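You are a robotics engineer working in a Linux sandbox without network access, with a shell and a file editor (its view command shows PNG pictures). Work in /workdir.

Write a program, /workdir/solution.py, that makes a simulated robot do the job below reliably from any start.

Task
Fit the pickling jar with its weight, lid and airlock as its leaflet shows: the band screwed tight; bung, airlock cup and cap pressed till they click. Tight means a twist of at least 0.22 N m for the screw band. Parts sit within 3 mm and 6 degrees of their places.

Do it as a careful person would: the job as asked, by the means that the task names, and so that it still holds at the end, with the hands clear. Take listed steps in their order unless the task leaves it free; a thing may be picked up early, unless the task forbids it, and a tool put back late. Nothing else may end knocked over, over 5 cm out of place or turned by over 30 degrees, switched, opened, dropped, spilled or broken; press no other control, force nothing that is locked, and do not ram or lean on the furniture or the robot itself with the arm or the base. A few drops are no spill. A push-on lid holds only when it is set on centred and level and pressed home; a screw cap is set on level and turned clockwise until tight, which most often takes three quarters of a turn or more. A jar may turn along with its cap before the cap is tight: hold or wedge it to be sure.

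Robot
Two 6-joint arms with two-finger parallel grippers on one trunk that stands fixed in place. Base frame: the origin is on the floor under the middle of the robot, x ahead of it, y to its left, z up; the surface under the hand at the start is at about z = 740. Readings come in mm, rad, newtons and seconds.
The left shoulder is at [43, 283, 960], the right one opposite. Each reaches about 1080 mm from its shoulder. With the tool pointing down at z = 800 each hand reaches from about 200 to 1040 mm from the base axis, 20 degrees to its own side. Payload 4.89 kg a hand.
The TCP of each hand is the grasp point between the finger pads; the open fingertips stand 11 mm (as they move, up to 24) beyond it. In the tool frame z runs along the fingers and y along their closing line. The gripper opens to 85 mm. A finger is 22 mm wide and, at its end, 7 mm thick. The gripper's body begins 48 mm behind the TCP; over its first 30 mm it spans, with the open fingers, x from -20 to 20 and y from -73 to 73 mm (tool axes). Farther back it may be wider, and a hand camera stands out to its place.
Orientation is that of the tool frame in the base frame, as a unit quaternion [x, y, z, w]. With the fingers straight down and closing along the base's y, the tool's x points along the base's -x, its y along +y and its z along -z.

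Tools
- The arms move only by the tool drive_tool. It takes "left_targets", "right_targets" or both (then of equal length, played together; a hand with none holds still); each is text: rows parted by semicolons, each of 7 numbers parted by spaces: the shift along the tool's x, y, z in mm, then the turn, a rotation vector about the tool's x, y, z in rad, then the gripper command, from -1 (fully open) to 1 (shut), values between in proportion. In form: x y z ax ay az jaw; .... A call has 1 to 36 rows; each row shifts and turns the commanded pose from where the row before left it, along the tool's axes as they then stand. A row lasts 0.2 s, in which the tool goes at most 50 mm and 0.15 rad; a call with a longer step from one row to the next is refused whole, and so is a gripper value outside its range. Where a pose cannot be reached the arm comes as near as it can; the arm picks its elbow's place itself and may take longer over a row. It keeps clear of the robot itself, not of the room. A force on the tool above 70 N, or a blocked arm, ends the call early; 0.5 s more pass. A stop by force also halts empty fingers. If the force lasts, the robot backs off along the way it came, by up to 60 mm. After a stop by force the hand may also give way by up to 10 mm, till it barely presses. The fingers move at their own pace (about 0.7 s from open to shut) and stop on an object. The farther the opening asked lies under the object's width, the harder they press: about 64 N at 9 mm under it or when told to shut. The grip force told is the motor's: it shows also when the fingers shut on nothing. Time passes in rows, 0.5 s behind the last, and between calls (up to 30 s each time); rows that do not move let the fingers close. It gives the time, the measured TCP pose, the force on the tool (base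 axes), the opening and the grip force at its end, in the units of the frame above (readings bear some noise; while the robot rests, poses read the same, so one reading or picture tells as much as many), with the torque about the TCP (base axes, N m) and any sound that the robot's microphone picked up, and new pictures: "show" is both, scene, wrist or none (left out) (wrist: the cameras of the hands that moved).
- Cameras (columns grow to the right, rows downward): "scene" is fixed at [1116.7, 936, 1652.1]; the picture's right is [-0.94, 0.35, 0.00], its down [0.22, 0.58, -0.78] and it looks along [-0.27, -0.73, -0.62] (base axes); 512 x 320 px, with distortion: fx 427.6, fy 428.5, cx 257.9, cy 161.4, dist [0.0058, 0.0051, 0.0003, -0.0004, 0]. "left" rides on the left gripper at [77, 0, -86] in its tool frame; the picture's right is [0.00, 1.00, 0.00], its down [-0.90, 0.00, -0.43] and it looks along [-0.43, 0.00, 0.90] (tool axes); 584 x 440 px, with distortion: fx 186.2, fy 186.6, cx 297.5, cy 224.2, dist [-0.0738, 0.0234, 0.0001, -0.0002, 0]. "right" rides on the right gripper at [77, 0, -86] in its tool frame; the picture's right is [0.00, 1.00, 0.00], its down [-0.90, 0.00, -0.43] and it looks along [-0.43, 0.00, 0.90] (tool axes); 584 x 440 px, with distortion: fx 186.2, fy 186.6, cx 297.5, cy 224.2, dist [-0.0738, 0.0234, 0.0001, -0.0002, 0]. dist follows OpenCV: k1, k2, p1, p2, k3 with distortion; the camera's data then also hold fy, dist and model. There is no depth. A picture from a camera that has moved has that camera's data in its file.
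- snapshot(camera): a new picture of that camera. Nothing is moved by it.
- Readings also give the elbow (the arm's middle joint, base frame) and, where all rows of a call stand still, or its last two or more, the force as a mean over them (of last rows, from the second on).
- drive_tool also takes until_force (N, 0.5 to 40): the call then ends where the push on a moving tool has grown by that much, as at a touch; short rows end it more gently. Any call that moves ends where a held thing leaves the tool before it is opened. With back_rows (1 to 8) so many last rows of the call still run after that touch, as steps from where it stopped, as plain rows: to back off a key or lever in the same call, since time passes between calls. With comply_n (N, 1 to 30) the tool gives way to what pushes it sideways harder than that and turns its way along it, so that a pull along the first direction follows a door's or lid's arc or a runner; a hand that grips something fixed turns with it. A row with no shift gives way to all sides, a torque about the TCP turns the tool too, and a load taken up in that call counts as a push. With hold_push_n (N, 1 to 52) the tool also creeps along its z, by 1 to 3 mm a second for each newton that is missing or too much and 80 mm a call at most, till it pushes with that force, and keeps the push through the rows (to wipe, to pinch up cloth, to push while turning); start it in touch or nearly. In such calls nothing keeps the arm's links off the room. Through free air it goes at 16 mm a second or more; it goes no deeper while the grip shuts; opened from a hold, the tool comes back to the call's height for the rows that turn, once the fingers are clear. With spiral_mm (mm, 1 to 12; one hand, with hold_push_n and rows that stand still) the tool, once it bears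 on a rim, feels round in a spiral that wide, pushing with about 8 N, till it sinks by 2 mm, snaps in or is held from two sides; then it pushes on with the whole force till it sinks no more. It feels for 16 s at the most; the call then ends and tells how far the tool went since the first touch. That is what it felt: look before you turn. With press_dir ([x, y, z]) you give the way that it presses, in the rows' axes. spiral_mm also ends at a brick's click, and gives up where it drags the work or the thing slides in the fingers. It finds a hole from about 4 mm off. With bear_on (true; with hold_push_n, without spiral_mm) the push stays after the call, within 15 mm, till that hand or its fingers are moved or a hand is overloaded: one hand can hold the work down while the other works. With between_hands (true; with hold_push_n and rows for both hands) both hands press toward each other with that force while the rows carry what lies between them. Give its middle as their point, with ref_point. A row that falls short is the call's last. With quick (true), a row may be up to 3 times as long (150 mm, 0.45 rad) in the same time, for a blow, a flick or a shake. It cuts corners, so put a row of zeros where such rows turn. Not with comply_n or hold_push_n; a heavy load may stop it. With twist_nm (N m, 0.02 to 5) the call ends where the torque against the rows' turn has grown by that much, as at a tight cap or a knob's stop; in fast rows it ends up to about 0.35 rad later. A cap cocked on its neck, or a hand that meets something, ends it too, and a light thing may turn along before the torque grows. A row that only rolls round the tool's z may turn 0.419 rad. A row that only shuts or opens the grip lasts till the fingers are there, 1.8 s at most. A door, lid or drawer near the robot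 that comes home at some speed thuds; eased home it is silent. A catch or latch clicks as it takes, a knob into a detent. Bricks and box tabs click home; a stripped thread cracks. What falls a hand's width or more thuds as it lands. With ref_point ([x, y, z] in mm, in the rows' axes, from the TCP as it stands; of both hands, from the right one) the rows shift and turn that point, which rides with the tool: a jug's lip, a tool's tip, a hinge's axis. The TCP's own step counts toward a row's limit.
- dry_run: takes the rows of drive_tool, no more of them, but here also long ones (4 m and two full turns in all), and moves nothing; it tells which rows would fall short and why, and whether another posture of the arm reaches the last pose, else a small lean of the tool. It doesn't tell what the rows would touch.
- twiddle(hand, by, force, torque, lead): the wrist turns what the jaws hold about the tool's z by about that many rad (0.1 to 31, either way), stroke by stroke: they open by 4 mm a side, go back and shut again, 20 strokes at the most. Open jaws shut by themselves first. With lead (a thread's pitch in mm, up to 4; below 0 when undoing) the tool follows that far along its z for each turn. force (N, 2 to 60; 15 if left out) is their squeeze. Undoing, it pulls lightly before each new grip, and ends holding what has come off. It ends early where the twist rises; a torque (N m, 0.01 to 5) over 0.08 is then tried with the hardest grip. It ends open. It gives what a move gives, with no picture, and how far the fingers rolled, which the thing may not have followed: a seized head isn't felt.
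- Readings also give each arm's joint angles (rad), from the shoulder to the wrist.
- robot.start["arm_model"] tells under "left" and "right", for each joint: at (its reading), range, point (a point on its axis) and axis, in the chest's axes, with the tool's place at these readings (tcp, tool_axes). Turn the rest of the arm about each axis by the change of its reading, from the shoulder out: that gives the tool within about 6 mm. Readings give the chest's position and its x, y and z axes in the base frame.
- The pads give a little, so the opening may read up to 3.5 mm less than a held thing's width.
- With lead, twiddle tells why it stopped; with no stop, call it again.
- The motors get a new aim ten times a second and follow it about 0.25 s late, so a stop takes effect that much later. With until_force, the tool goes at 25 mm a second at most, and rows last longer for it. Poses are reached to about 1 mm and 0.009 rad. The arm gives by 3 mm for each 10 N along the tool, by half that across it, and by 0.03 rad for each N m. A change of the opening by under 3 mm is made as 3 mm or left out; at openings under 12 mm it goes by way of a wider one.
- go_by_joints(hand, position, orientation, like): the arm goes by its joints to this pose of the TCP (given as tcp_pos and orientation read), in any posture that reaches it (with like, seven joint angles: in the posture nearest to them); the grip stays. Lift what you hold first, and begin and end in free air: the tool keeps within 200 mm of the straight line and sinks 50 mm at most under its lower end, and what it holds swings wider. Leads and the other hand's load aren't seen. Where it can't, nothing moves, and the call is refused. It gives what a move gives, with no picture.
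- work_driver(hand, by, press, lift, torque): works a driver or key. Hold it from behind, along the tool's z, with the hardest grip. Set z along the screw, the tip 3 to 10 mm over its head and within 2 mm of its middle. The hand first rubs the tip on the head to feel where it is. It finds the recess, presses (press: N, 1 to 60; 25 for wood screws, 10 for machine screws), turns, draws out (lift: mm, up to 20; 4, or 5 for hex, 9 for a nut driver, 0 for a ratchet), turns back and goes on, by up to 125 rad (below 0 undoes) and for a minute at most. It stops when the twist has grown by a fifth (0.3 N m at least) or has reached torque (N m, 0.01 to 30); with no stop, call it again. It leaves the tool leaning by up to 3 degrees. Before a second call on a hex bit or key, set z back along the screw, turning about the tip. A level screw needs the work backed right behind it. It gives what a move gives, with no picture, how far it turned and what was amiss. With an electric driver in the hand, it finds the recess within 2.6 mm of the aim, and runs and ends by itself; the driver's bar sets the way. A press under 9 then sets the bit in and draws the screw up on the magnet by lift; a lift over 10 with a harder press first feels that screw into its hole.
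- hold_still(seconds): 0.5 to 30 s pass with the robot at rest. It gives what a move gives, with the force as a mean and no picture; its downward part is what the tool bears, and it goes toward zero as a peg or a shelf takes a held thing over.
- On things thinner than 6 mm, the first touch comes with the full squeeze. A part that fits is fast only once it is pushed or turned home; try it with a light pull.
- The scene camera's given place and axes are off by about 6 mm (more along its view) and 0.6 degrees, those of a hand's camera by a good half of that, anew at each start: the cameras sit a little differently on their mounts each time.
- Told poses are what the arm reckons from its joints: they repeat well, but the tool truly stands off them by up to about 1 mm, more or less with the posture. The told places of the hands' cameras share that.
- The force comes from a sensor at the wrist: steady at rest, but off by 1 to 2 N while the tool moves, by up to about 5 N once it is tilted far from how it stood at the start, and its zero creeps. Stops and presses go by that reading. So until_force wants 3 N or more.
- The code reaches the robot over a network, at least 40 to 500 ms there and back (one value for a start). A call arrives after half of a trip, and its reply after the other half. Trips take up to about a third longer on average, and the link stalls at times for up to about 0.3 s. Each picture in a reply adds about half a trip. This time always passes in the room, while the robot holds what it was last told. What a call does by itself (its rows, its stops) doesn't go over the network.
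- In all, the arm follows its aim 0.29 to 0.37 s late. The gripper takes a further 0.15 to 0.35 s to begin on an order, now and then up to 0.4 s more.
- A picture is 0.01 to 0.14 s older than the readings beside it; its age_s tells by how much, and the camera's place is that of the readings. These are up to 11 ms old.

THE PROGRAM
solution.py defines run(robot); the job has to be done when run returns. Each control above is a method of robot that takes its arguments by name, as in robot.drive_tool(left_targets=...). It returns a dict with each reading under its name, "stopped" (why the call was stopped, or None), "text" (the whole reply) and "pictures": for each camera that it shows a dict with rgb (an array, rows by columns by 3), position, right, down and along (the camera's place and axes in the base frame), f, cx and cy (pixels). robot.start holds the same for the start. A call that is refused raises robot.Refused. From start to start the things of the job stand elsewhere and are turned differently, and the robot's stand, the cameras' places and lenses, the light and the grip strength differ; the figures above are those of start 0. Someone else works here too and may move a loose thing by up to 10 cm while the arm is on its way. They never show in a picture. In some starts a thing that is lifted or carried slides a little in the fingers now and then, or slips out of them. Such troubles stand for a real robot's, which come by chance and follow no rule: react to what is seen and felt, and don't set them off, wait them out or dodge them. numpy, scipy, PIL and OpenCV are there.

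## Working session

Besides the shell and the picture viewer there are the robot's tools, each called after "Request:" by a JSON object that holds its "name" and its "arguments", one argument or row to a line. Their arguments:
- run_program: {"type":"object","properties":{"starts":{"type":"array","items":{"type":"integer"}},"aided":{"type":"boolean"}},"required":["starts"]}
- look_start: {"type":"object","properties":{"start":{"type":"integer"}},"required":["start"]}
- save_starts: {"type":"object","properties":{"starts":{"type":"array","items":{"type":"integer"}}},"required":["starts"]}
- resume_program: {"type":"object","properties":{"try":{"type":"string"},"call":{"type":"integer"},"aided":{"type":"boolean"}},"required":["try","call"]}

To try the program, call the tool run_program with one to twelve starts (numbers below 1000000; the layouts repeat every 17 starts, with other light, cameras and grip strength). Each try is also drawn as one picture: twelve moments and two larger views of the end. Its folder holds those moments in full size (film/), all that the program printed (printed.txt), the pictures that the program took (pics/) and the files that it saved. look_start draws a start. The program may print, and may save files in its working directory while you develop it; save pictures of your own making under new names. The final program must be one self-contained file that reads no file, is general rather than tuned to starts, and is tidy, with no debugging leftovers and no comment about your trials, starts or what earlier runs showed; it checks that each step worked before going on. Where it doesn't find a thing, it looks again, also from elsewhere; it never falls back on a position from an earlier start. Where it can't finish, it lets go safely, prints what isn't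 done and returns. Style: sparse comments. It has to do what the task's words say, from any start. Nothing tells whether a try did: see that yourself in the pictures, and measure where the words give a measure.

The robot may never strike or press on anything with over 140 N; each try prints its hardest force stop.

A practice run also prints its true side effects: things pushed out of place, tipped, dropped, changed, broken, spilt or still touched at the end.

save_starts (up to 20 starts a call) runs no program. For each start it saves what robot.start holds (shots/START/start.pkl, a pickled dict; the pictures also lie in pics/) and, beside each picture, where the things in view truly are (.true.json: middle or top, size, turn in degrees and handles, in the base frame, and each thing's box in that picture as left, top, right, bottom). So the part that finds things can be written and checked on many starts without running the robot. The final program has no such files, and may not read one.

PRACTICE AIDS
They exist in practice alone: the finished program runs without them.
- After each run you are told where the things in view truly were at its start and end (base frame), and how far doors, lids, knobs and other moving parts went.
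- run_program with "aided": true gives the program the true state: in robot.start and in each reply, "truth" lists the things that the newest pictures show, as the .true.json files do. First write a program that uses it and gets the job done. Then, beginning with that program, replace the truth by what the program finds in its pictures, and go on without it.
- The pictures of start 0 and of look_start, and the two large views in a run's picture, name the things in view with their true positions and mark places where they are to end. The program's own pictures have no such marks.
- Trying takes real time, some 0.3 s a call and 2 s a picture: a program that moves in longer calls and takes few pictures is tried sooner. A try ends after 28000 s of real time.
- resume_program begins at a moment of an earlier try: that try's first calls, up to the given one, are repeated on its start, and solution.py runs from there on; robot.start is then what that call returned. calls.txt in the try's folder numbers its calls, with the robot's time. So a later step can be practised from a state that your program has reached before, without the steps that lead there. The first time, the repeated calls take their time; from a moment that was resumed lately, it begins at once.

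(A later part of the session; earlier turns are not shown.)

```bash
cd /workdir; cat src/g_job.py
```

```text
class Cramped(Trouble):
    """No hand can get at a part."""


class Job:
    """The steps of the leaflet."""

    TIGHT, PITCH = 0.36, 4
    STANDING = (0, -10, 10, -20, 20, -30, 30, -40)
    LYING = (-45, -60, -75, -90, 90, 75, 60, 45)
    NUDGES = [(0, 0), (0, 0)] + [(r * np.cos(a), r * np.sin(a)) for r in (1.2, 2.4) for a in np.arange(5) * 0.8 * np.pi]

    def __init__(self, robot):
        self.robot, self.reading, self.heard = robot, robot.start, ""
        self.table = Table()
        self.jar, *self.parts = self.table.parts
        self.follower, self.weight, self.lid, self.band, self.bung, self.cup, self.bell, self.cap = self.parts
        self.base = dict(zip(self.parts, [self.jar] * 3 + [self.lid] * 2 + [self.bung] + [self.cup] * 2))
        self.hands = left, right = Hand(self, "left"), Hand(self, "right")
        left.other, right.other = right, left

    def options(self, hand, part, at, hold, opening):
        """Tool poses all round a part that rests at a pose, and what each costs."""
        poses = at @ np.array([frame(axes=rotation(UP * turn)) for turn in np.arange(36) * np.pi / 18]) @ np.linalg.inv(hold)
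        rise = max(part.entry + 22 - at[2, 3], 30) if at[2, 3] > TABLE + 80 else 45
        path = np.array([shifted(poses, share * rise * UP) for share in (0, 0.4, 1)])
        centres, radii = hand.balls(path, opening)
        room = (self.table.distance(centres, part) - radii).min(-1)
        floor = min(carry(at, part.skin())[:, 2].min(), TRAY_FLOOR)
        height = (centres[0, ..., 2] - np.where(radii > 10, radii + 24, radii)).min(-1) - floor
        (q, *_), reachable = hand.arm.joints(path)
        lean = np.arccos(np.clip(-poses[:, 2, 2], -1, 1))
        cost = 2 * np.maximum(10 - room.min(0), 0) + 0.5 * np.maximum(25 - room[-1], 0) + 30 * self.table.clutter(centres[0], radii)
        cost += 10 * lean * (1 + lean) + 6 * np.maximum(-poses[:, 2, 0], 0) + 25 * abs(poses[:, 2, 1])
        cost += np.linalg.norm(q - hand.joints, axis=1) + 20 * np.maximum(abs(q[:, 4] - np.pi / 2) - 0.8, 0)
        return poses, np.where(reachable.all(0) & (room.min(0) > 0) & (height > 1), cost, np.inf)

    def choose(self, part, grip, leans, hands, then=None):
        """The best hand and its pose at the part; with then, the hold must suit that pose of the part too."""
        least, best = np.inf, None
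        for hand in hands:
            for hold in map(grip.hold, leans):
                poses, cost = self.options(hand, part, part.pose, hold, grip.width + grip.slack)
                if then is not None and cost.min() < least:
                    cost = cost + self.options(hand, part, then, hold, grip.width + 5)[1].min()
                if cost.min() < least:
                    least, best = cost.min(), (hand, poses[cost.argmin()])
        if best is None:
            raise Cramped(f"no hand can get at the {part.name}")
        return best

    def inspect(self, hand, part, axes):
        """Measures a part from two sides, if possible with the tool's axes as given."""
        views = []
        for side in (-1, 1):
            rays = [(side * u, v, 1) for u, v in ((0.3, -0.35), (0.6, -0.1), (0, -0.5), (0.75, 0.15), (0.6, -0.6))]
            spots = [carry(CAMERA, distance * unit(ray)) for distance in (135, 160, 190, 240) for ray in rays]
            turns = [axes] + [tool_axes(yaw, lean) for lean in (0, -0.4, 0.4) for yaw in (0, 1.6, -1.6, 2.7, -2.7)]
            poses = np.array([frame(part.top - turn @ spot, turn) for turn in turns for spot in spots])
            clear = hand.can_stand(poses)
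            if clear.any():
                hand.travel(poses[clear.argmax()])
                views.append(self.look(hand, "inspect " + part.name))
        self.views = views
        if not views or not self.measure(part, views):
            raise Trouble(f"the {part.name} is not where it was")

    def reach_for(self, part, grip, leans, opening, then=None):
        """Brings the best hand over the part; returns it and its pose at the part, in the part's frame."""
        hand, pose = self.choose(part, grip, leans, self.hands, then)
        hand.other.park()
        hand.set_opening(opening)
        self.inspect(hand, part, pose[:3, :3])
        pose = self.choose(part, grip, leans, [hand], then)[1]
        hand.travel(shifted(pose, 30 * UP if pose[2, 3] > TABLE + 80 else 45 * UP))
        return hand, np.linalg.inv(part.pose) @ pose

    def grasp(self, part, grip, leans, then=None):
        """Closes a hand on the part and returns that hand."""
        hand, offset = self.reach_for(part, grip, leans, grip.width + grip.slack, then)
        above = carry(part.pose, part.skin())[:, 2].max() - carry(part.pose, UP * grip.height)[2] + grip.inset + 4
        for gap, pace in ((above, 10), (0, 2.5)):
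            if not self.measure(part, [self.look(hand, "approach " + part.name)]):
                raise Trouble(f"the {part.name} has been moved")
            if hand.follow([shifted(part.pose @ offset, gap * UP)], pace, until_force=4):
                raise Trouble(f"the fingers met something at the {part.name}")
        if not self.measure(part, [self.look(hand, "at " + part.name)]):
            raise Trouble(f"the {part.name} has been moved")
        hand.settle(part.pose @ offset)
        hand.tare()
        hand.set_opening(grip.width - 10)
        if not hand.opening + 1.2 < hand.read("grip_width") < grip.width + 2.5:
            raise Trouble(f"the fingers missed the {part.name}")
        hand.load, hand.grip, hand.hold = part, grip, np.linalg.inv(hand.pose) @ part.pose
        hand.hold[1, 3] = 0
        self.measure_load(hand, self.look(hand, "held " + part.name))
        return hand

    def release(self, hand):
        part, hand.load = hand.load, None
        part.pose = hand.pose @ hand.hold
        hand.set_opening(hand.grip.width + hand.grip.slack)
        hand.move(shifted(hand.pose, UP * (part.height - hand.grip.height + 28)), pace=12)

    def set_down(self, hand, goal):
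        """Lowers the load until it rests on the table or a tray."""
        poses, cost = self.options(hand, hand.load, goal, hand.hold, hand.grip.width + hand.grip.slack)
        pose = poses[cost.argmin()]
        hand.travel(shifted(pose, 45 * UP))
        hand.move(shifted(pose, 12 * UP), pace=10)
        hand.shift(-18 * UP, 1.5, until_force=3.5)
        self.release(hand)

    def lay_clear(self, cup):
        """Takes a lying cup by its stem and lays it where the fingers fit round its body."""
        spot = self.table.bare_spot(cup)
        axis = np.array([0, 1 if spot[1] > self.jar.top[1] else -1, 0])
        goal = axis_frame(spot + cup.radius * UP - axis * cup.height / 2, axis)
        hand = self.grasp(cup, Grip(7.4, 4, 5), (-90, 90), goal)
        hand.move(shifted(hand.pose, 45 * UP), pace=15)
        self.set_down(hand, goal)

    def set_on(self, part):
        """Picks the part up and lowers it onto what is already fitted."""
        below = self.base[part]
        seat = frame((*below.top[:2], part.entered))
        try:
            hand = self.grasp(part, part.grip, self.STANDING if part.tilt < 0.4 else self.LYING, seat)
        except Cramped:
            if part.name != "cup":
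                raise
            self.lay_clear(part)
            hand = self.grasp(part, part.grip, self.LYING, seat)
        hand.move(shifted(hand.pose, 45 * UP), pace=15)
        poses, cost = self.options(hand, part, seat, hand.hold, part.grip.width + 5)
        axes = poses[cost.argmin(), :3, :3]
        self.inspect(hand, below, axes)
        spin = axes @ hand.hold[:3, :3]

        def over(height, nudge=(0, 0)):
            return frame((*(below.top[:2] + nudge), height), spin) @ np.linalg.inv(hand.hold)

        hand.travel(over(part.entry + 22))
        self.heard = ""
        for nudge in self.NUDGES:
            hand.move(over(part.entry + 8, nudge), pace=10)
            self.measure_load(hand, self.look(hand, "over " + part.name))
            hand.settle(over(part.entry + 4, nudge), pace=10)
            hand.shift(UP * (part.seat - part.entry - 6), 1.5, until_force=3.5)
            self.look(hand, "in " + part.name)
            print(part.name, "foot", (hand.pose @ hand.hold)[:3, 3].round(1), below.top.round(1))
            if (hand.pose @ hand.hold)[2, 3] < part.entered:
                break
        else:
            raise Trouble(f"the {part.name} does not go in")
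        self.release(hand)
        part.pose = frame((*below.top[:2], part.seat))
        self.inspect(hand, part, hand.pose[:3, :3])

    def centre_weight(self):
        """Takes the follower by its stem and moves it, with the weight, onto the jar's axis."""
        for _ in range(3):
            offsets = np.array([(part.middle - self.jar.top) * [1, 1, 0] for part in (self.follower, self.weight)])
            print("   centre", offsets.round(1).tolist())
            if np.linalg.norm(offsets, axis=1).max() < 1.5:
                break
            hand = self.grasp(self.follower, Grip(10, 38, 3.5, 6), (0, -10, 10))
            hand.shift(2.5 * UP)
            hand.settle(shifted(hand.pose, (self.jar.top - (hand.pose @ hand.hold)[:3, 3] + (offsets[0] - offsets[1]) / 2) * [1, 1, 0]))
            hand.shift(-3.5 * UP, 1, until_force=3.5)
            self.release(hand)
            self.inspect(hand, self.weight, hand.pose[:3, :3])
            self.measure(self.follower, self.views)

    def click_home(self, hand):
        """Presses down until something clicks, and eases off again."""
        for _ in range(24):
            print("   push", hand.force.round(1), hand.pose[:3, 3], self.heard)
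            if "snap" in self.heard or hand.force[2] > 53:
                break
            hand.shift([*np.clip(0.1 * hand.force[:2], -0.4, 0.4), -3], 1.5)
        hand.bear(0)

    def press_top(self, part):
        hand, offset = self.reach_for(part, Grip(0, part.height + 1, 0), (0, -10, 10, -20, 20), 0)
        hand.settle(shifted(part.pose @ offset, 6 * UP), 10)
        hand.tare()
        hand.shift(-16 * UP, 1.5, until_force=3.5)
        self.click_home(hand)
        hand.shift(25 * UP, 12)
        self.inspect(hand, part, hand.pose[:3, :3])
        if "snap" not in self.heard:
            raise Trouble(f"the {part.name} did not click")

    def press_held(self, part):
        hand = self.grasp(part, part.grip, (0, -10, 10, -20, 20))
        self.click_home(hand)
        self.release(hand)
        self.inspect(hand, part, hand.pose[:3, :3])
        if "snap" not in self.heard:
            raise Trouble(f"the {part.name} did not click")

    def regrip(self, hand, turn):
        """Lets go of the band, turns the wrist and takes hold again at the proper height."""
        hand.bear(0)
        hand.load = None
        hand.set_opening(self.band.grip.width + 10)
        hand.shift(UP * (self.band.seat + 2 - (hand.pose @ hand.hold)[2, 3]), 10)
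        hand.send([(0, 0, 0, 0, 0, turn / 16)] * (16 if turn else 0))
        hand.tare()
        hand.set_opening(self.band.grip.width - 10)

    def tighten(self, hand):
        """Bears down, so that the jar stays put, and turns in small steps; returns the greatest twist."""
        twist = 0
        for push in (17, 17, 17, 23, 29, 35):
            hand.bear(push)
            hand.send([(0, 0, 0, 0, 0, 0.04), np.zeros(6), np.zeros(6)])
            twist = max(twist, hand.torque[2])
            print("   tighten", hand.force, hand.torque, hand.pose[:3, 3], hand.read("grip_force"), self.heard)
            if twist > self.TIGHT or (push > 17 and twist < 0.13):
                break
        hand.bear(0)
        return twist

    def screw(self, band):
        hand = self.grasp(band, band.grip, (0,))
        twist = 0
        for _ in range(6):
            at = hand.arm.inward * hand.joints[5]
            if at > 2:
                self.regrip(hand, -2.75 - at)
                at = -2.75
            hand.bear(4)
            met = hand.send([(0, 0, 0.09 * self.PITCH / (2 * np.pi), 0, 0, 0.09)] * int((2.55 - at) / 0.09), twist_nm=0.1)
            print("   turned", at, hand.arm.inward * hand.joints[5], met, hand.force, hand.torque, hand.pose[:3, 3], self.heard)
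            if met:
                self.regrip(hand, 0)
                twist = self.tighten(hand)
                if twist > 0.13:
                    break
        hand.load = band
        self.release(hand)
        self.inspect(hand, band, hand.pose[:3, :3])
        if twist < 0.28:
            raise Trouble("the band is not tight")

    def let_go(self):
        """Puts back what is held, opens the fingers and lifts the hands."""
        for hand in self.hands:
            if hand.load and hand.read("grip_width") > hand.opening + 1.2:
                self.set_down(hand, hand.load.pose)
            elif hand.pose[2, 3] < 1000:
                hand.load = None
                if hand.read("grip_force") > 3:
                    hand.set_opening(hand.read("grip_width") + 9)
                hand.shift(45 * UP, 12)

    def persist(self, step, part):
        for attempt in range(5):
            try:
                return step(part)
            except Trouble as trouble:
                print("Trying again:", trouble)
                self.let_go()
                self.search(part)
        raise Trouble(f"the {part.name} is not fitted")

    def fit(self, part):
        self.persist(self.set_on, part)
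        fasten = {"weight": lambda part: self.centre_weight(), "band": self.screw, "bung": self.press_top, "cup": self.press_held, "cap": self.press_top}
        if part.name in fasten:
            self.persist(fasten[part.name], part)
```

```bash
cd /workdir; cat dev/aid1.py dev/build.sh dev/fake.py dev/dv.py dev/logs.py; cat /tmp/d3.py
```

```text
import pickle
NAMES={'jar':'pickling jar','follower':'pickle follower','weight':'stone weight','lid':'pickling lid','band':'screw band','bung':'rubber bung','cup':'airlock cup','bell':'airlock bell','cap':'airlock cap'}
def true_pose(part,t):
    tilt=np.radians(t['tilt']); yaw=np.radians(t['yaw'])
    ax=rotation([0,0,yaw])@rotation([tilt,0,0])@UP if t['tilt']>20 else UP
    foot=np.array(t['centre'])-ax*part.height/2
    if t['tilt']<3: foot[2]=t['foot_top_z'][0]
    if t['tilt']<=20: return frame(foot)
    y=unit(np.cross(UP,ax)) if abs(ax[2])<.99 else np.array([0,1.,0])
    return frame(foot,np.column_stack([np.cross(y,ax),y,ax]))
Table.clutter=lambda self,c,r: 0
def _uneven(self,spots,r):
    c=np.zeros(len(spots))
    for t in self.trays:
        d=abs(spots[:,:2]-t).max(1); c+=100*(abs(d-100)<r)
    return c+100*(abs(spots[:,:2]-self.trays[1]).max(1)<100)
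Table.unevenness=_uneven
class Aided(Job):
    def __init__(s,robot):
        super().__init__(robot); s.truth={}; s.log=[]; s.up(robot.start)
    def up(s,r):
        for t in r.get('truth') or []: s.truth[t['name']]=t
    def look(s,hand,tag):
        r=s.robot.snapshot(camera=hand.side if hand else 'scene'); s.up(r)
        p=list(r['pictures'].values())[0]
        e=dict(tag=tag,side=hand and hand.side,pic={k:v for k,v in p.items() if k!='rgb'},png=cv2.imencode('.png',p['rgb'])[1],truth=r.get('truth'),all=dict(s.truth),t=s.reading['time_s'])
        if hand: e.update(pose=hand.pose,width=float(hand.read('grip_width')),load=hand.load and hand.load.name,hold=hand.hold,q={h.side:h.joints for h in s.hands})
        s.log.append(e); n=NAMES.get(tag.split()[-1]); t=s.truth.get(n)
        print('%3d %6.1f %-18s'%(len(s.log)-1,e['t'],tag),hand and hand.side,hand and hand.pose[:3,3],hand and 'w %.1f/%.0f'%(e['width'],hand.read('grip_force')),t and (t['centre'],t['tilt'],t['yaw'],t['foot_top_z']))
        return e
    def measure(s,part,views):
        new=true_pose(part,s.truth[NAMES[part.name]]); d=np.linalg.norm((new-part.pose)[:3,3])
        if d>1.5: print('   CHANGED',part.name,(new-part.pose)[:3,3].round(1))
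        part.pose=new; return d<15
    def measure_load(s,hand,view):
        t=s.truth[NAMES[hand.load.name]]; P=hand.pose@hand.hold
        d=np.array(t['centre'])-carry(P,[0,0,hand.load.height/2]); dt=t['tilt']-np.degrees(angle_between(P[:3,2],UP))
        print('   load off',d.round(1),'tilt',round(dt,1), 'SLID' if np.linalg.norm(d)>2.5 or abs(dt)>2.5 else '')
        if np.linalg.norm(d)>2: hand.hold=np.linalg.inv(hand.pose)@shifted(P,d)
    def world(s):
        for p in s.table.parts:
            if NAMES[p.name] in s.truth: p.pose=true_pose(p,s.truth[NAMES[p.name]])
        t=s.truth['pickling leaflet']; s.table.leaflet=frame((*t['centre'][:2],TABLE),rotation([0,0,np.radians(t['yaw']-90)]))
        s.table.trays=[np.array(s.truth.get(n,{'centre':[0,0]})['centre'][:2]) for n in ('jar lid tray','airlock tray')]
        t=s.truth.get('green t-shirt')
        if t:
            g=np.array([(x,y,z) for x in np.linspace(-.5,.5,15) for y in np.linspace(-.5,.5,15) for z in np.linspace(0,1,5) if x*x+y*y+.25*z*z<=.25])
            s.table.heaps=g*[230,220,100]+[*t['centre'][:2],TABLE]
    def survey(s):
        s.look(None,'scene')
        for h in s.hands: s.look(h,'start')
        for h in s.hands:
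            h.move(shifted(h.pose,UP*max(1080-h.pose[2,3],0)),frame((720,h.sign*330,1090),tool_axes(0,-0.15))); s.look(h,'high')
            h.move(frame((860,h.sign*330,1080),tool_axes(0,0.15))); s.look(h,'high')
        s.world()
        for h in s.hands:
            for x,y,z,yaw,lean in ((800,260,960,2.2,0),(800,260,960,1.1,0),(800,260,960,0,0),(800,260,960,-1.1,0),(800,260,960,-2.2,0),(780,120,970,0,-0.2),(900,160,950,0,0.35),(780,410,950,0,0)):
                pose=frame((x,h.sign*y,z),tool_axes(h.sign*yaw,lean))
                if h.room(pose[None])[0]>15: h.travel(pose); s.look(h,'survey')
                else: print('skip',x,y,z,yaw,lean)
            h.park()
        s.world()
    def search(s,part):
        s.look(None,'scene '+part.name); s.world()
        h=min(s.hands,key=lambda h:np.linalg.norm(h.pose[:3,3]-part.top))
        for dy in (-70,70):
            pose=frame((min(part.top[0]+50,880),part.top[1]+dy,980),DOWN)
            if h.room(pose[None])[0]>15: h.travel(pose); s.look(h,'search '+part.name)
        s.world()
def run(robot):
    import contextlib
    np.set_printoptions(suppress=True,precision=2,linewidth=200)
    job=Aided(robot); end='?'
    k=int(abs(robot.start['pictures']['scene']['f'])*10)%3
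    job.TIGHT,job.BEAR=[(0.45,20),(0.6,28),(1.0,40)][k]
    with open('log.txt','w') as f, contextlib.redirect_stdout(f):
        print('TIGHT',job.TIGHT,job.BEAR)
        try:
            job.survey()
            for part in job.parts: job.fit(part)
            for h in job.hands: h.park()
            job.look(None,'end'); end='ALL DONE'
        except Trouble as t: end='TROUBLE %s'%t
        except Exception:
            import traceback; end=traceback.format_exc()
        print(end)
    pickle.dump(job.log,open('log.pkl','wb')); print(end[-300:])
#!/bin/bash
# usage: build.sh [extra dev files]
cd /workdir; python3 - "$@" <<'P'
import glob,sys
open('solution.py','w').write('\n\n\n'.join(open(f).read().strip('\n') for f in sorted(glob.glob('src/*.py'))+sys.argv[1:])+'\n')
P
python3 -c "import ast;ast.parse(open('solution.py').read())"
"""Kinematic stand-in for the robot: checks the planner on all layouts."""
import sys,pickle,glob,json,numpy as np,time,io,contextlib
sys.path.insert(0,'/workdir'); import solution as S
class Fake:
    class Refused(Exception): pass
    def __init__(s,n):
        s.start=pickle.load(open(f'/workdir/shots/{n}/start.pkl','rb')); T={}
        for f in glob.glob(f'/workdir/shots/{n}/pics/*.true.json'):
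            d=json.load(open(f)); d=d if isinstance(d,list) else d.get('things',d)
            for t in d: T[t['name']]=t
        s.start['truth']=list(T.values()); s.r=dict(s.start); s.rows=0
    def drive_tool(s,left_targets=None,right_targets=None,**k):
        side='left' if left_targets else 'right'; h=s.job.hands[side=='right']; P=h.pose
        for row in (left_targets or right_targets).split(';'):
            v=np.array(row.split(),float); assert np.linalg.norm(v[:3])<=50 and np.linalg.norm(v[3:6])<=(.419 if not v[3:5].any() else .1501),v
            P=P@S.frame(v[:3],S.rotation(v[3:6])); s.rows+=1
        r=dict(s.r); r[side+'_tcp_pos']=P[:3,3]; r[side+'_orientation']=S.Rotation.from_matrix(P[:3,:3]).as_quat()
        r[side+'_joint angles']=np.insert(h.arm.joints(P)[0],2,0); r[side+'_grip_width']=h.opening+9.5; r[side+'_grip_force']=0; r['stopped']=None; r['heard']='snap'; r['time_s']=s.rows*.2
        s.r=r; return r
class J(S.Aided):
    def look(s,h,tag):
        if tag.startswith(('at','in ')):
            P=h.pose; print('  ',tag,h.side,'roll %.0f'%np.degrees(np.arcsin(P[2,1])),'lean %.0f'%np.degrees(np.arcsin(-P[2,0])),'heading %.0f'%np.degrees(np.arctan2(-P[1,0],-P[0,0])),h.joints.round(2))
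    def measure(s,p,v): return True
    def measure_load(s,h,v): pass
    def screw(s,p): pass
    def search(s,p): raise S.Trouble('gave up')
for n in map(int,sys.argv[2:]):
    f=Fake(n); j=f.job=J(f); t=time.time(); out=io.StringIO()
    with contextlib.redirect_stdout(out):
        try:
            j.survey()
            for p in j.parts: j.fit(p)
        except S.Trouble as e: print('TROUBLE',e)
    L=out.getvalue().splitlines()
    print(n,'rows',f.rows,'cpu %.1f'%(time.time()-t),[l for l in L if 'TROUBLE' in l or 'skip' in l or 'again' in l])
    for l in L:
        if 'heading' in l and (sys.argv[1]=='v' or not ('lean 0 ' in l or 'lean -0 ' in l)): print(l)
import sys,glob,numpy as np,cv2,time
sys.path.insert(0,'/workdir/dev')
from logs import load,pic,rgb,sheet,NAMES
exec('\n\n'.join(open(f).read() for f in sorted(glob.glob('/workdir/src/*.py'))))
np.set_printoptions(suppress=True,precision=2,linewidth=200)
def view(e,mount=np.eye(4)): return View(pic(e),mount,e.get('pose'),e.get('width'))
def true_pose(part,t):
    tilt=np.radians(t['tilt']); yaw=np.radians(t['yaw'])
    ax=rotation([0,0,yaw])@rotation([tilt,0,0])@UP if t['tilt']>20 else UP
    foot=np.array(t['centre'])-ax*part.height/2
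    if t['tilt']<3: foot[2]=t['foot_top_z'][0]
    return axis_frame(foot,ax)
def truth(e,name,key='truth'):
    T={x['name']:x for x in e['truth']} if key=='truth' else e['all']
    return T.get(NAMES.get(name,name))
def crop(v,part,pose,size=300,draw=True,others=(),span=1.25,dots=None):
    px=v.project(carry(pose,part.skin(24))); c=(px.max(0)+px.min(0))/2; h=max((px.max(0)-px.min(0)).max()/2*span,10); k=size/(2*h)
    A=np.array([[k,0,size/2-k*c[0]],[0,k,size/2-k*c[1]]]); im=cv2.warpAffine(v.rgb,A,(size,size),flags=cv2.INTER_CUBIC).clip(0,255).astype(np.uint8)
    if draw:
        for p in visible_edges(part,pose,v,others)[1]: cv2.circle(im,tuple(np.round(8*(A@[*p,1])).astype(int)),8,(255,0,255),-1,cv2.LINE_AA,3)
    return im
_M={}
def mount(run,side):
    import os,pickle
    f=f'/workdir/v/mount_{run}_{side}.npy'
    if not os.path.exists(f):
        L=load(run); V=[view(e) for e in L if e['tag'] in('survey','start','calib','high') and e['side']==side]
        np.save(f,find_mount(V)[0])
    return np.load(f)
P={p.name:p for p in make_parts()}
import pickle,os
RUNS=[d.split('/')[-2] for d in sorted(glob.glob('/workdir/runs/01[3-9]*/log.pkl')+glob.glob('/workdir/runs/0[2-9]*/log.pkl'))]
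def survey(run):
    L=load(run); S=[]
    for e in L:
        if e['tag'] not in('scene','start','high','survey','calib'): break
        S.append(e)
    return S,[view(e,mount(run,e['side']) if e['side'] else np.eye(4)) for e in S],S[-1]['all']
class Plot:
    def __init__(s,x0,x1,y0,y1,n=520,g=.5):
        s.b=(x0,x1,y0,y1); s.n=n; s.im=np.full((n,n,3),255,np.uint8)
        for v in np.arange(-5,5,g): cv2.line(s.im,s.p(v,y0),s.p(v,y1),(200,)*3 if abs(v)>1e-6 else (0,)*3); cv2.line(s.im,s.p(x0,v),s.p(x1,v),(200,)*3 if abs(v)>1e-6 else (0,)*3)
    def p(s,x,y): x0,x1,y0,y1=s.b; return int((x-x0)/(x1-x0)*s.n),int((y1-y)/(y1-y0)*s.n)
    def dot(s,x,y,c,r=2): cv2.circle(s.im,s.p(x,y),r,c,-1)
COL=dict(jar=(128,128,0),follower=(0,180,0),weight=(0,0,0),lid=(0,220,220),band=(140,70,20),bung=(255,0,0),cup=(255,0,255),bell=(0,0,255),cap=(230,210,0))
import sys,pickle,numpy as np,cv2,glob
NAMES={'jar':'pickling jar','follower':'pickle follower','weight':'stone weight','lid':'pickling lid','band':'screw band','bung':'rubber bung','cup':'airlock cup','bell':'airlock bell','cap':'airlock cap'}
def load(run):
    L=pickle.load(open(glob.glob(f'/workdir/runs/*{run}*/log.pkl')[-1],'rb'))
    return L
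def rgb(e): return cv2.imdecode(e['png'],1)
def pic(e): return dict(e['pic'],rgb=rgb(e))
def sheet(ims,out,cols=6,labels=None):
    h,w=ims[0].shape[:2]; M=np.zeros((h*((len(ims)+cols-1)//cols),w*min(cols,len(ims)),3),np.uint8)
    for j,im in enumerate(ims):
        im=np.ascontiguousarray(im)
        if labels: cv2.putText(im,str(labels[j]),(3,12),0,0.42,(255,0,255),1,cv2.LINE_AA)
        M[h*(j//cols):h*(j//cols+1),w*(j%cols):w*(j%cols+1)]=im
    cv2.imwrite(out,M[...,::-1])
if __name__=='__main__':
    np.set_printoptions(suppress=True,precision=1)
    if sys.argv[1]=='held':
        for run in sys.argv[2:]:
            for i,e in enumerate(load(run)):
                if e.get('load'):
                    t={x['name']:x for x in e['truth']}.get(NAMES[e['load']])
                    if t: print(run,i,e['t'],e['tag'],e['load'],(np.linalg.inv(e['pose'])@[*t['centre'],1])[:3],t['tilt'],e['width'])
    else:
        L=load(sys.argv[2]); x0,y0,x1,y1=map(int,sys.argv[3].split(',')); sc=float(sys.argv[4]); I=list(map(int,sys.argv[6:]))
        sheet([cv2.resize(rgb(L[i])[y0:y1,x0:x1],None,fx=sc,fy=sc,interpolation=cv2.INTER_CUBIC) for i in I],'/workdir/v/m1.png',int(sys.argv[5]),['%d %s'%(i,L[i]['tag']) for i in I])
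exec(open('/workdir/dev/dv.py').read())
if 0:
    for p in P.values(): print(p.name,round(p.centre,1),sorted({round(np.degrees(angle_between(r[:3,2],UP))) for r in p.rests}),end='; ')
    print()
for run in RUNS[int(sys.argv[1])::int(sys.argv[2])]:
    S,V,T=survey(run); tb=Table(); t0=time.time()
    H=[v for e,v in zip(S,V) if e['tag'] in('scene','high')] if '013' not in run else [V[i] for i in(0,3,4,7,8)]
    sc=tb.find_leaflet(H); t=T['pickling leaflet']
    out='%s leaf %.2f %s'%(run[-3:],sc,(tb.leaflet[:2,3]-t['centre'][:2]).round().astype(int))
    W=[v for e,v in zip(S,V) if e['tag'] not in('scene','start')]; low=tb.overhead(W)
    D={p.name:p for p in tb.parts+tb.sockets}
    for n in ('jar','bell','bung','cap','follower','lid','weight','band','cup'):
        p=D[n]; LOG.clear(); tb.find(p,W,low,0.1); ok=p.pose is not None
        if n in NAMES:
            tp=true_pose(p,T[NAMES[n]]); c=carry(tp,UP*p.height/2)
            good=[l[3]-l[4]/2 for l in LOG if np.linalg.norm(l[2]-c)<8]; bad=[l[3]-l[4]/2 for l in LOG if np.linalg.norm(l[2]-c)>=8]
            err=np.linalg.norm(p.middle-c) if ok else -1; ang=np.degrees(angle_between(p.pose[:3,2],tp[:3,2])) if ok else 0
            out+=('' if max(good+[0])>.6 else ' |%s %.0f/%.0f'%(n[:3],100*max(good+[0]),100*max(bad+[0])))+(' %sERR%.0f,%.0f'%(n[:3],err,ang) if not(0<=err<4 and ang<6) else '')
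        else:
            t=T['airlock tray']; out+=' |%s %s'%(n[0],[int(100*(l[3]-l[4]/2)) for l in LOG if not l[1]][:3])+(str(((p.pose[:3,3]-[*t['centre'][:2],746])@rotation(UP*np.radians(t['yaw']))).round().astype(int)) if ok else '')
    t=T['airlock tray']; R=rotation(UP*np.radians(t['yaw']))
    for k,off in enumerate(([48,48,0],[-48,-47,0])):
        c=np.array([*t['centre'][:2],746])+R@off; q=Part('q',None,[(0,0),(1,0),(1,1)]); q.pose=frame(c+[25,20,0]); LOG.clear()
        near=sorted(W,key=lambda v: np.linalg.norm(v.pose[:3,3]-c)-500*v.shows(c+lattice((1,1,0),30)).mean())[:2]
        tb.find_sockets(q,near); out+=' |S'+' '.join('%.0f@%.0f,%.0f'%(100*l[1],np.linalg.norm((l[2][:3,3]-c)[:2]),l[2][2,3]-746) for l in LOG)
    print(out,'%.0fs'%(time.time()-t0),flush=True)
```

```bash
cd /workdir; cat runs/014_start216/log.txt | cut -c1-190 | head -150
```

```text
TIGHT 0.6 28
  0    0.0 scene              None None None None
  1    0.0 start              left [ 493.7  265.5 1113.1] w 85.1/0 None
  2    0.0 start              right [ 645.1 -298.5 1078.4] w 85.1/0 None
  3    2.7 high               left [ 720.1  330.  1090.2] w 85.1/0 None
  4    4.4 high               left [ 860.1  329.9 1080.5] w 85.1/0 None
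  5    6.1 high               right [ 720.2 -329.8 1089.8] w 85.1/0 None
  6    7.9 high               right [ 860.3 -330.3 1079.6] w 85.1/0 None
  7   12.6 survey             left [800.6 259.5 960.1] w 85.1/0 None
  8   15.3 survey             left [799.9 260.2 959.9] w 85.1/0 None
  9   18.1 survey             left [799.9 260.2 959.9] w 85.1/0 None
 10   20.8 survey             left [799.9 260.2 960. ] w 85.1/0 None
 11   23.5 survey             left [799.9 260.1 960.1] w 85.1/0 None
 12   28.2 survey             left [779.7 120.  970.4] w 85.1/0 None
 13   30.6 survey             left [899.5 160.5 950.1] w 85.1/0 None
 14   33.2 survey             left [781.  410.4 948.4] w 85.1/0 None
 15   40.8 survey             right [ 800.2 -260.2  959.4] w 85.1/0 None
 16   43.5 survey             right [ 800.2 -260.   960.2] w 85.1/0 None
 17   46.2 survey             right [ 800.3 -260.   960.3] w 85.1/0 None
 18   48.9 survey             right [ 800.4 -259.8  960.4] w 85.1/0 None
 19   51.6 survey             right [ 800.2 -259.8  960.6] w 85.1/0 None
 20   56.4 survey             right [ 779.9 -120.9  969.9] w 85.1/0 None
 21   58.7 survey             right [ 899.9 -159.3  950.4] w 85.1/0 None
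 22   62.3 survey             right [ 779.1 -409.8  950.1] w 85.1/0 None
 23   72.7 inspect follower   right [ 840.4 -114.1  828.8] w 21.1/0 ([817.0, -183.0, 766.0], 0, 90.0, [746.0, 787.0])
 24   74.2 inspect follower   right [ 889.4 -170.5  829.9] w 21.1/0 ([817.0, -183.0, 766.0], 0, 90.0, [746.0, 787.0])
 25   76.2 approach follower  right [ 816.4 -183.5  845.5] w 21.1/0 ([817.0, -183.0, 766.0], 0, 90.0, [746.0, 787.0])
 26   78.3 approach follower  right [ 817.2 -182.8  814.1] w 21.1/0 ([817.0, -183.0, 766.0], 0, 90.0, [746.0, 787.0])
 27   80.4 at follower        right [ 816.9 -182.6  800.7] w 21.1/0 ([817.0, -183.0, 766.0], 0, 90.0, [746.0, 787.0])
 28   85.1 held follower      right [ 816.7 -183.   800.9] w 9.9/55 ([816.0, -182.0, 766.0], 0, 90.0, [746.0, 787.0])
   load off [-0.8  0.7 -0.3] tilt 0.0 
 29   90.5 inspect jar        right [720.3  27.2 917.6] w 9.9/55 ([707.0, -44.0, 807.0], 0, 70.0, [740.0, 875.0])
 30   92.1 inspect jar        right [775.3 -19.7 918.3] w 9.9/55 ([707.0, -44.0, 807.0], 0, 70.0, [740.0, 875.0])
 31   95.1 over follower      right [707.4 -44.  938.4] w 9.9/55 ([707.0, -43.0, 904.0], 0, 100.0, [883.0, 925.0])
   load off [-0.4  0.8  0.2] tilt -0.1 
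 32  103.8 in follower        right [707.3 -44.4 886.8] w 9.9/55 ([707.0, -44.0, 853.0], 0, 100.0, [832.0, 873.0])
follower foot [707.3 -44.2 831.9] [707. -44. 875.]
 33  108.1 inspect follower   right [720.3  28.2 914.6] w 15.2/0 ([707.0, -44.0, 852.0], 0, 100.0, [832.0, 873.0])
 34  109.6 inspect follower   right [776.4 -19.9 915.2] w 15.2/0 ([707.0, -44.0, 852.0], 0, 100.0, [832.0, 873.0])
 35  113.7 inspect weight     right [ 778.  -185.5  815.9] w 53.1/0 ([741.0, -249.0, 759.0], 0, -78.0, [746.0, 772.0])
 36  115.2 inspect weight     right [ 814.4 -249.8  814.6] w 53.1/0 ([741.0, -249.0, 759.0], 0, -78.0, [746.0, 772.0])
 37  116.8 approach weight    right [ 740.2 -249.   830.7] w 53.1/0 ([741.0, -249.0, 759.0], 0, -78.0, [746.0, 772.0])
 38  119.0 approach weight    right [ 741.4 -249.8  798.3] w 53.1/0 ([741.0, -249.0, 759.0], 0, -78.0, [746.0, 772.0])
 39  121.1 at weight          right [ 741.3 -248.3  785.1] w 53.1/0 ([741.0, -249.0, 759.0], 0, -78.0, [746.0, 772.0])
 40  126.4 held weight        right [ 740.6 -248.3  785.3] w 40.3/48 ([741.0, -247.0, 759.0], 0, -77.0, [746.0, 772.0])
   load off [0.4 1.4 0. ] tilt 0.0 
 41  132.0 inspect jar        right [719.1  27.  918.4] w 40.3/47 ([707.0, -44.0, 807.0], 0, 70.0, [740.0, 875.0])
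 42  133.6 inspect jar        right [775.8 -19.4 918.9] w 40.3/47 ([707.0, -44.0, 807.0], 0, 70.0, [740.0, 875.0])
 43  136.4 over weight        right [706.4 -44.  922.2] w 40.3/48 ([707.0, -43.0, 896.0], 0, -57.0, [883.0, 909.0])
   load off [0.5 1.1 0.1] tilt -0.1 
 44  142.5 in weight          right [707.1 -44.  897.6] w 40.3/48 ([707.0, -43.0, 871.0], 0, -57.0, [858.0, 884.0])
weight foot [707.  -44.  858.3] [707. -44. 875.]
 45  146.8 inspect weight     right [719.7  27.8 905.2] w 51.5/0 ([706.0, -46.0, 849.0], 0, -51.0, [836.0, 862.0])
 46  148.3 inspect weight     right [775.2 -19.4 904.7] w 51.5/0 ([706.0, -46.0, 849.0], 0, -51.0, [836.0, 862.0])
   CHANGED weight [-1. -2.  0.]
   centre [[0.0, 0.0, -0.0], [-1.0, -2.0, -0.0]]
 47  151.4 inspect follower   right [719.7  27.3 915.6] w 21.6/0 ([707.0, -44.0, 852.0], 0, 101.0, [832.0, 873.0])
 48  153.0 inspect follower   right [775.4 -18.8 915.2] w 21.6/0 ([707.0, -44.0, 852.0], 0, 101.0, [832.0, 873.0])
 49  154.6 approach follower  right [707.3 -44.3 920.4] w 21.6/0 ([707.0, -44.0, 852.0], 0, 101.0, [832.0, 873.0])
 50  156.2 approach follower  right [706.8 -43.8 900.5] w 21.6/0 ([707.0, -44.0, 852.0], 0, 101.0, [832.0, 873.0])
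Trying again: the fingers met something at the follower
 51  160.1 scene weight       None None None ([706.0, -46.0, 849.0], 0, -51.0, [836.0, 862.0])
 52  163.5 search weight      right [ 756.2 -115.5  980.2] w 21.6/0 ([706.0, -46.0, 849.0], 0, -51.0, [836.0, 862.0])
 53  165.5 search weight      right [756.5  23.5 979.1] w 21.6/0 ([706.0, -46.0, 849.0], 0, -51.0, [836.0, 862.0])
   centre [[0.0, 0.0, -0.0], [-1.0, -2.0, -0.0]]
 54  168.0 inspect follower   right [770.3  -6.2 915.5] w 21.6/0 ([707.0, -44.0, 852.0], 0, 101.0, [832.0, 873.0])
 55  169.7 inspect follower   right [770.1 -81.3 915.7] w 21.6/0 ([707.0, -44.0, 852.0], 0, 101.0, [832.0, 873.0])
 56  171.2 approach follower  right [706.9 -43.9 919.5] w 21.6/0 ([707.0, -44.0, 852.0], 0, 101.0, [832.0, 873.0])
 57  172.9 approach follower  right [706.8 -44.  900.2] w 21.6/0 ([707.0, -44.0, 852.0], 0, 101.0, [832.0, 873.0])
Trying again: the fingers met something at the follower
 58  176.6 scene weight       None None None ([706.0, -46.0, 849.0], 0, -51.0, [836.0, 862.0])
 59  178.1 search weight      right [ 756.7 -116.4  979.6] w 21.6/0 ([706.0, -46.0, 849.0], 0, -51.0, [836.0, 862.0])
 60  180.0 search weight      right [755.5  24.7 980. ] w 21.6/0 ([706.0, -46.0, 849.0], 0, -51.0, [836.0, 862.0])
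   centre [[0.0, 0.0, -0.0], [-1.0, -2.0, -0.0]]
 61  182.6 inspect follower   right [770.3  -7.6 915.9] w 21.6/0 ([707.0, -44.0, 852.0], 0, 101.0, [832.0, 873.0])
 62  184.1 inspect follower   right [770.  -80.8 916. ] w 21.6/0 ([707.0, -44.0, 852.0], 0, 101.0, [832.0, 873.0])
 63  185.6 approach follower  right [706.7 -44.  919.2] w 21.6/0 ([707.0, -44.0, 852.0], 0, 101.0, [832.0, 873.0])
 64  187.3 approach follower  right [706.8 -43.6 900.5] w 21.6/0 ([707.0, -44.0, 852.0], 0, 101.0, [832.0, 873.0])
 65  189.2 at follower        right [707.3 -44.7 891.2] w 21.1/0 ([707.0, -44.0, 852.0], 0, 101.0, [832.0, 873.0])
 66  191.6 held follower      right [706.4 -43.5 887.8] w 9.6/55 ([707.0, -43.0, 853.0], 0, 101.0, [832.0, 873.0])
   load off [-0.   0.3  0.7] tilt 0.0 
 67  199.8 inspect weight     right [769.1  -9.3 904.6] w 15.7/0 ([707.0, -44.0, 849.0], 0, -51.0, [836.0, 862.0])
 68  201.4 inspect weight     right [769.8 -82.9 905.4] w 15.7/0 ([707.0, -44.0, 849.0], 0, -51.0, [836.0, 862.0])
   CHANGED weight [1. 2. 0.]
   centre [[0.0, 1.0, -0.0], [0.0, 0.0, -0.0]]
 69  205.0 inspect lid        right [ 791.4 -157.9  810.2] w 37.6/0 ([736.0, -242.0, 756.0], 0, 89.0, [746.0, 767.0])
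 70  206.5 inspect lid        right [ 778.3 -229.9  810.8] w 37.6/0 ([745.0, -279.0, 756.0], 0, 86.0, [746.0, 767.0])
   CHANGED lid [ 22. -96.   0.]
Trying again: the lid is not where it was
 71  208.2 scene lid          None None None ([745.0, -279.0, 756.0], 0, 86.0, [746.0, 767.0])
 72  210.4 search lid         right [ 795.1 -349.   979.7] w 37.6/0 ([745.0, -279.0, 756.0], 0, 86.0, [746.0, 767.0])
 73  212.3 search lid         right [ 795.  -208.8  980.3] w 37.6/0 ([745.0, -279.0, 756.0], 0, 86.0, [746.0, 767.0])
 74  215.6 inspect lid        right [ 814.1 -253.7  810.6] w 37.6/0 ([745.0, -279.0, 756.0], 0, 86.0, [746.0, 767.0])
 75  217.1 inspect lid        right [ 800.7 -325.7  809.2] w 37.6/0 ([745.0, -279.0, 756.0], 0, 86.0, [746.0, 767.0])
 76  218.7 approach lid       right [ 745.5 -279.1  827.8] w 37.6/0 ([745.0, -279.0, 756.0], 0, 86.0, [746.0, 767.0])
 77  220.9 approach lid       right [ 745.7 -278.9  794.1] w 37.6/0 ([745.0, -279.0, 756.0], 0, 86.0, [746.0, 767.0])
 78  222.8 at lid             right [ 744.7 -278.9  782.6] w 37.6/0 ([745.0, -279.0, 756.0], 0, 86.0, [746.0, 767.0])
 79  225.5 held lid           right [ 744.8 -278.8  781.6] w 26.9/50 ([745.0, -278.0, 757.0], 0, 86.0, [746.0, 767.0])
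   load off [-0.1  0.6  0.5] tilt 0.0 
 80  230.4 inspect jar        right [762.6   3.9 918. ] w 26.9/49 ([707.0, -44.0, 807.0], 0, 70.0, [740.0, 875.0])
 81  232.0 inspect jar        right [776.3 -69.3 917.3] w 26.9/49 ([707.0, -44.0, 807.0], 0, 70.0, [740.0, 875.0])
 82  234.7 over lid           right [706.7 -44.3 918.9] w 26.9/49 ([707.0, -44.0, 894.0], 0, 106.0, [883.0, 904.0])
   load off [0.1 0.  0.2] tilt -0.1 
 83  238.3 in lid             right [706.7 -44.2 904.7] w 26.9/50 ([707.0, -44.0, 879.0], 0, 106.0, [869.0, 890.0])
lid foot [706.9 -43.9 869.1] [707. -44. 875.]
 84  243.0 inspect lid        right [762.4   3.1 933.7] w 35.5/0 ([707.0, -44.0, 879.0], 0, 106.0, [869.0, 890.0])
 85  244.5 inspect lid        right [775.5 -69.3 932.9] w 35.5/0 ([707.0, -44.0, 879.0], 0, 106.0, [869.0, 890.0])
 86  248.8 inspect band       right [ 886.4 -251.1  804.6] w 69.6/0 ([817.0, -277.0, 754.0], 0, 0.0, [746.0, 762.0])
 87  250.4 inspect band       right [ 872.5 -324.6  805.3] w 69.6/0 ([817.0, -277.0, 754.0], 0, 0.0, [746.0, 762.0])
 88  252.1 approach band      right [ 817.1 -276.5  815.2] w 69.6/0 ([817.0, -277.0, 754.0], 0, 0.0, [746.0, 762.0])
 89  254.2 approach band      right [ 817.1 -277.   785.6] w 69.6/0 ([817.0, -277.0, 754.0], 0, 0.0, [746.0, 762.0])
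 90  256.5 at band            right [ 817.1 -277.2  770.6] w 69.6/0 ([817.0, -277.0, 754.0], 0, 0.0, [746.0, 762.0])
 91  259.1 held band          right [ 817.  -277.1  770.6] w 57.9/47 ([817.0, -277.0, 754.0], 0, 0.0, [746.0, 762.0])
   load off [-0.  -0.1 -0. ] tilt 0.0 
 92  263.7 inspect lid        right [762.4   3.4 933.6] w 57.9/47 ([707.0, -44.0, 879.0], 0, 106.0, [869.0, 890.0])
 93  265.3 inspect lid        right [775.6 -69.4 933.8] w 57.9/47 ([707.0, -44.0, 879.0], 0, 106.0, [869.0, 890.0])
 94  267.9 over band          right [706.6 -43.9 910.5] w 57.9/47 ([706.0, -43.0, 894.0], 0, 20.0, [886.0, 902.0])
   load off [-0.5  0.8  0.1] tilt -0.1 
 95  274.8 in band            right [706.9 -44.2 893.7] w 57.9/47 ([707.0, -44.0, 877.0], 0, 20.0, [869.0, 885.0])
band foot [706.8 -44.1 869.1] [707. -44. 890.]
 96  279.0 inspect band       right [761.5   3.3 924.1] w 67.2/0 ([707.0, -44.0, 877.0], 0, 20.0, [869.0, 885.0])
 97  280.5 inspect band       right [776.3 -69.7 923. ] w 67.2/0 ([707.0, -44.0, 877.0], 0, 20.0, [869.0, 885.0])
   CHANGED band [0. 0. 5.]
 98  283.7 inspect band       right [770.2  -6.9 927.5] w 70.1/0 ([707.0, -44.0, 877.0], 0, 20.0, [869.0, 885.0])
 99  285.4 inspect band       right [769.8 -80.7 928.8] w 70.1/0 ([707.0, -44.0, 877.0], 0, 20.0, [869.0, 885.0])
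100  287.0 approach band      right [707.3 -44.  923.8] w 70.1/0 ([707.0, -44.0, 877.0], 0, 20.0, [869.0, 885.0])
101  288.5 approach band      right [706.8 -43.9 908. ] w 70.1/0 ([707.0, -44.0, 877.0], 0, 20.0, [869.0, 885.0])
102  290.6 at band            right [707.  -44.1 894.1] w 70.1/0 ([707.0, -44.0, 877.0], 0, 20.0, [869.0, 885.0])
103  295.9 held band          right [707.4 -44.2 894.2] w 58.9/47 ([707.0, -44.0, 877.0], 0, 20.0, [869.0, 885.0])
   load off [-0.  0.  0.] tilt 0.0 
   turned 0.72 False [-2.2 -4.  23.9] [-0.24  0.12  0.04] [707.4 -44.6 892.1] 
   turned 1.44 False [-4.1 -6.9 22.1] [0.01 0.19 0.07] [707.  -44.6 891.4] 
   turned 2.16 False [-4.  -2.4 21.9] [0.   0.11 0.05] [707.2 -44.  889.3] 
   turned 2.46 False [-3.9 -2.5 21.2] [-0.1   0.1   0.06] [707.4 -43.7 886.5] 
   turned 3.19 False [-5.2 -2.6 25.8] [-0.22  0.14  0.07] [707.4 -43.9 886. ] 
   turned 3.90 False [-6.  -2.9 26.1] [-0.14  0.05  0.05] [707.4 -43.9 885.5] 
   turned 4.63 False [-5.4 -3.5 23.5] [ 0.01 -0.01  0.05] [707.6 -43.8 884.7] 
   turned 5.35 False [-5.5 -1.8 23.9] [-0.29  0.12  0.05] [707.7 -43.6 884.2] 
   turned 6.07 False [-4.5 -1.1 22.4] [-0.41  0.06  0.05] [707.7 -43.5 883.7] 
   turned 6.79 False [-2.9 -0.5 25.6] [-0.23  0.18  0.05] [707.6 -43.4 883.2] 
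   turned 7.51 False [-4.  -2.1 25.4] [ 0.   -0.14  0.05] [708.  -43.5 882.6] 
   turned 7.89 True [-3.   0.2  2.8] [ 0.11 -0.02 -0.04] [708.1 -43.  882.3] 
104  347.2 screw jar          right [708.1 -43.  882.3] w 58.4/49 ([707.0, -43.0, 808.0], 0, 71.0, [740.0, 875.0])
   turned 7.92 False [-3.3 -0.5 24.9] [0.04 0.04 0.5 ] [708.9 -42.7 882.9] 
105  357.9 screw jar          right [708.9 -42.7 882.9] w 58.4/49 ([708.0, -42.0, 807.0], 0, 70.0, [740.0, 875.0])
   turned 7.95 False [-1.6  0.7 24.5] [-0.05  0.07  0.55] [709.4 -42.4 882.7] 
106  358.9 screw jar          right [709.4 -42.4 882.7] w 58.4/49 ([708.0, -42.0, 807.0], 0, 68.0, [740.0, 875.0])
   turned 7.98 False [-1.1  0.7 24.7] [-0.16  0.11  0.55] [709.9 -42.5 882.5] 
107  360.0 screw jar          right [709.9 -42.5 882.5] w 58.4/50 ([709.0, -42.0, 807.0], 0, 67.0, [740.0, 875.0])
   turned 8.01 False [ 1.7  0.3 22. ] [-0.03  0.    0.56] [709.9 -42.7 882.5] 
```

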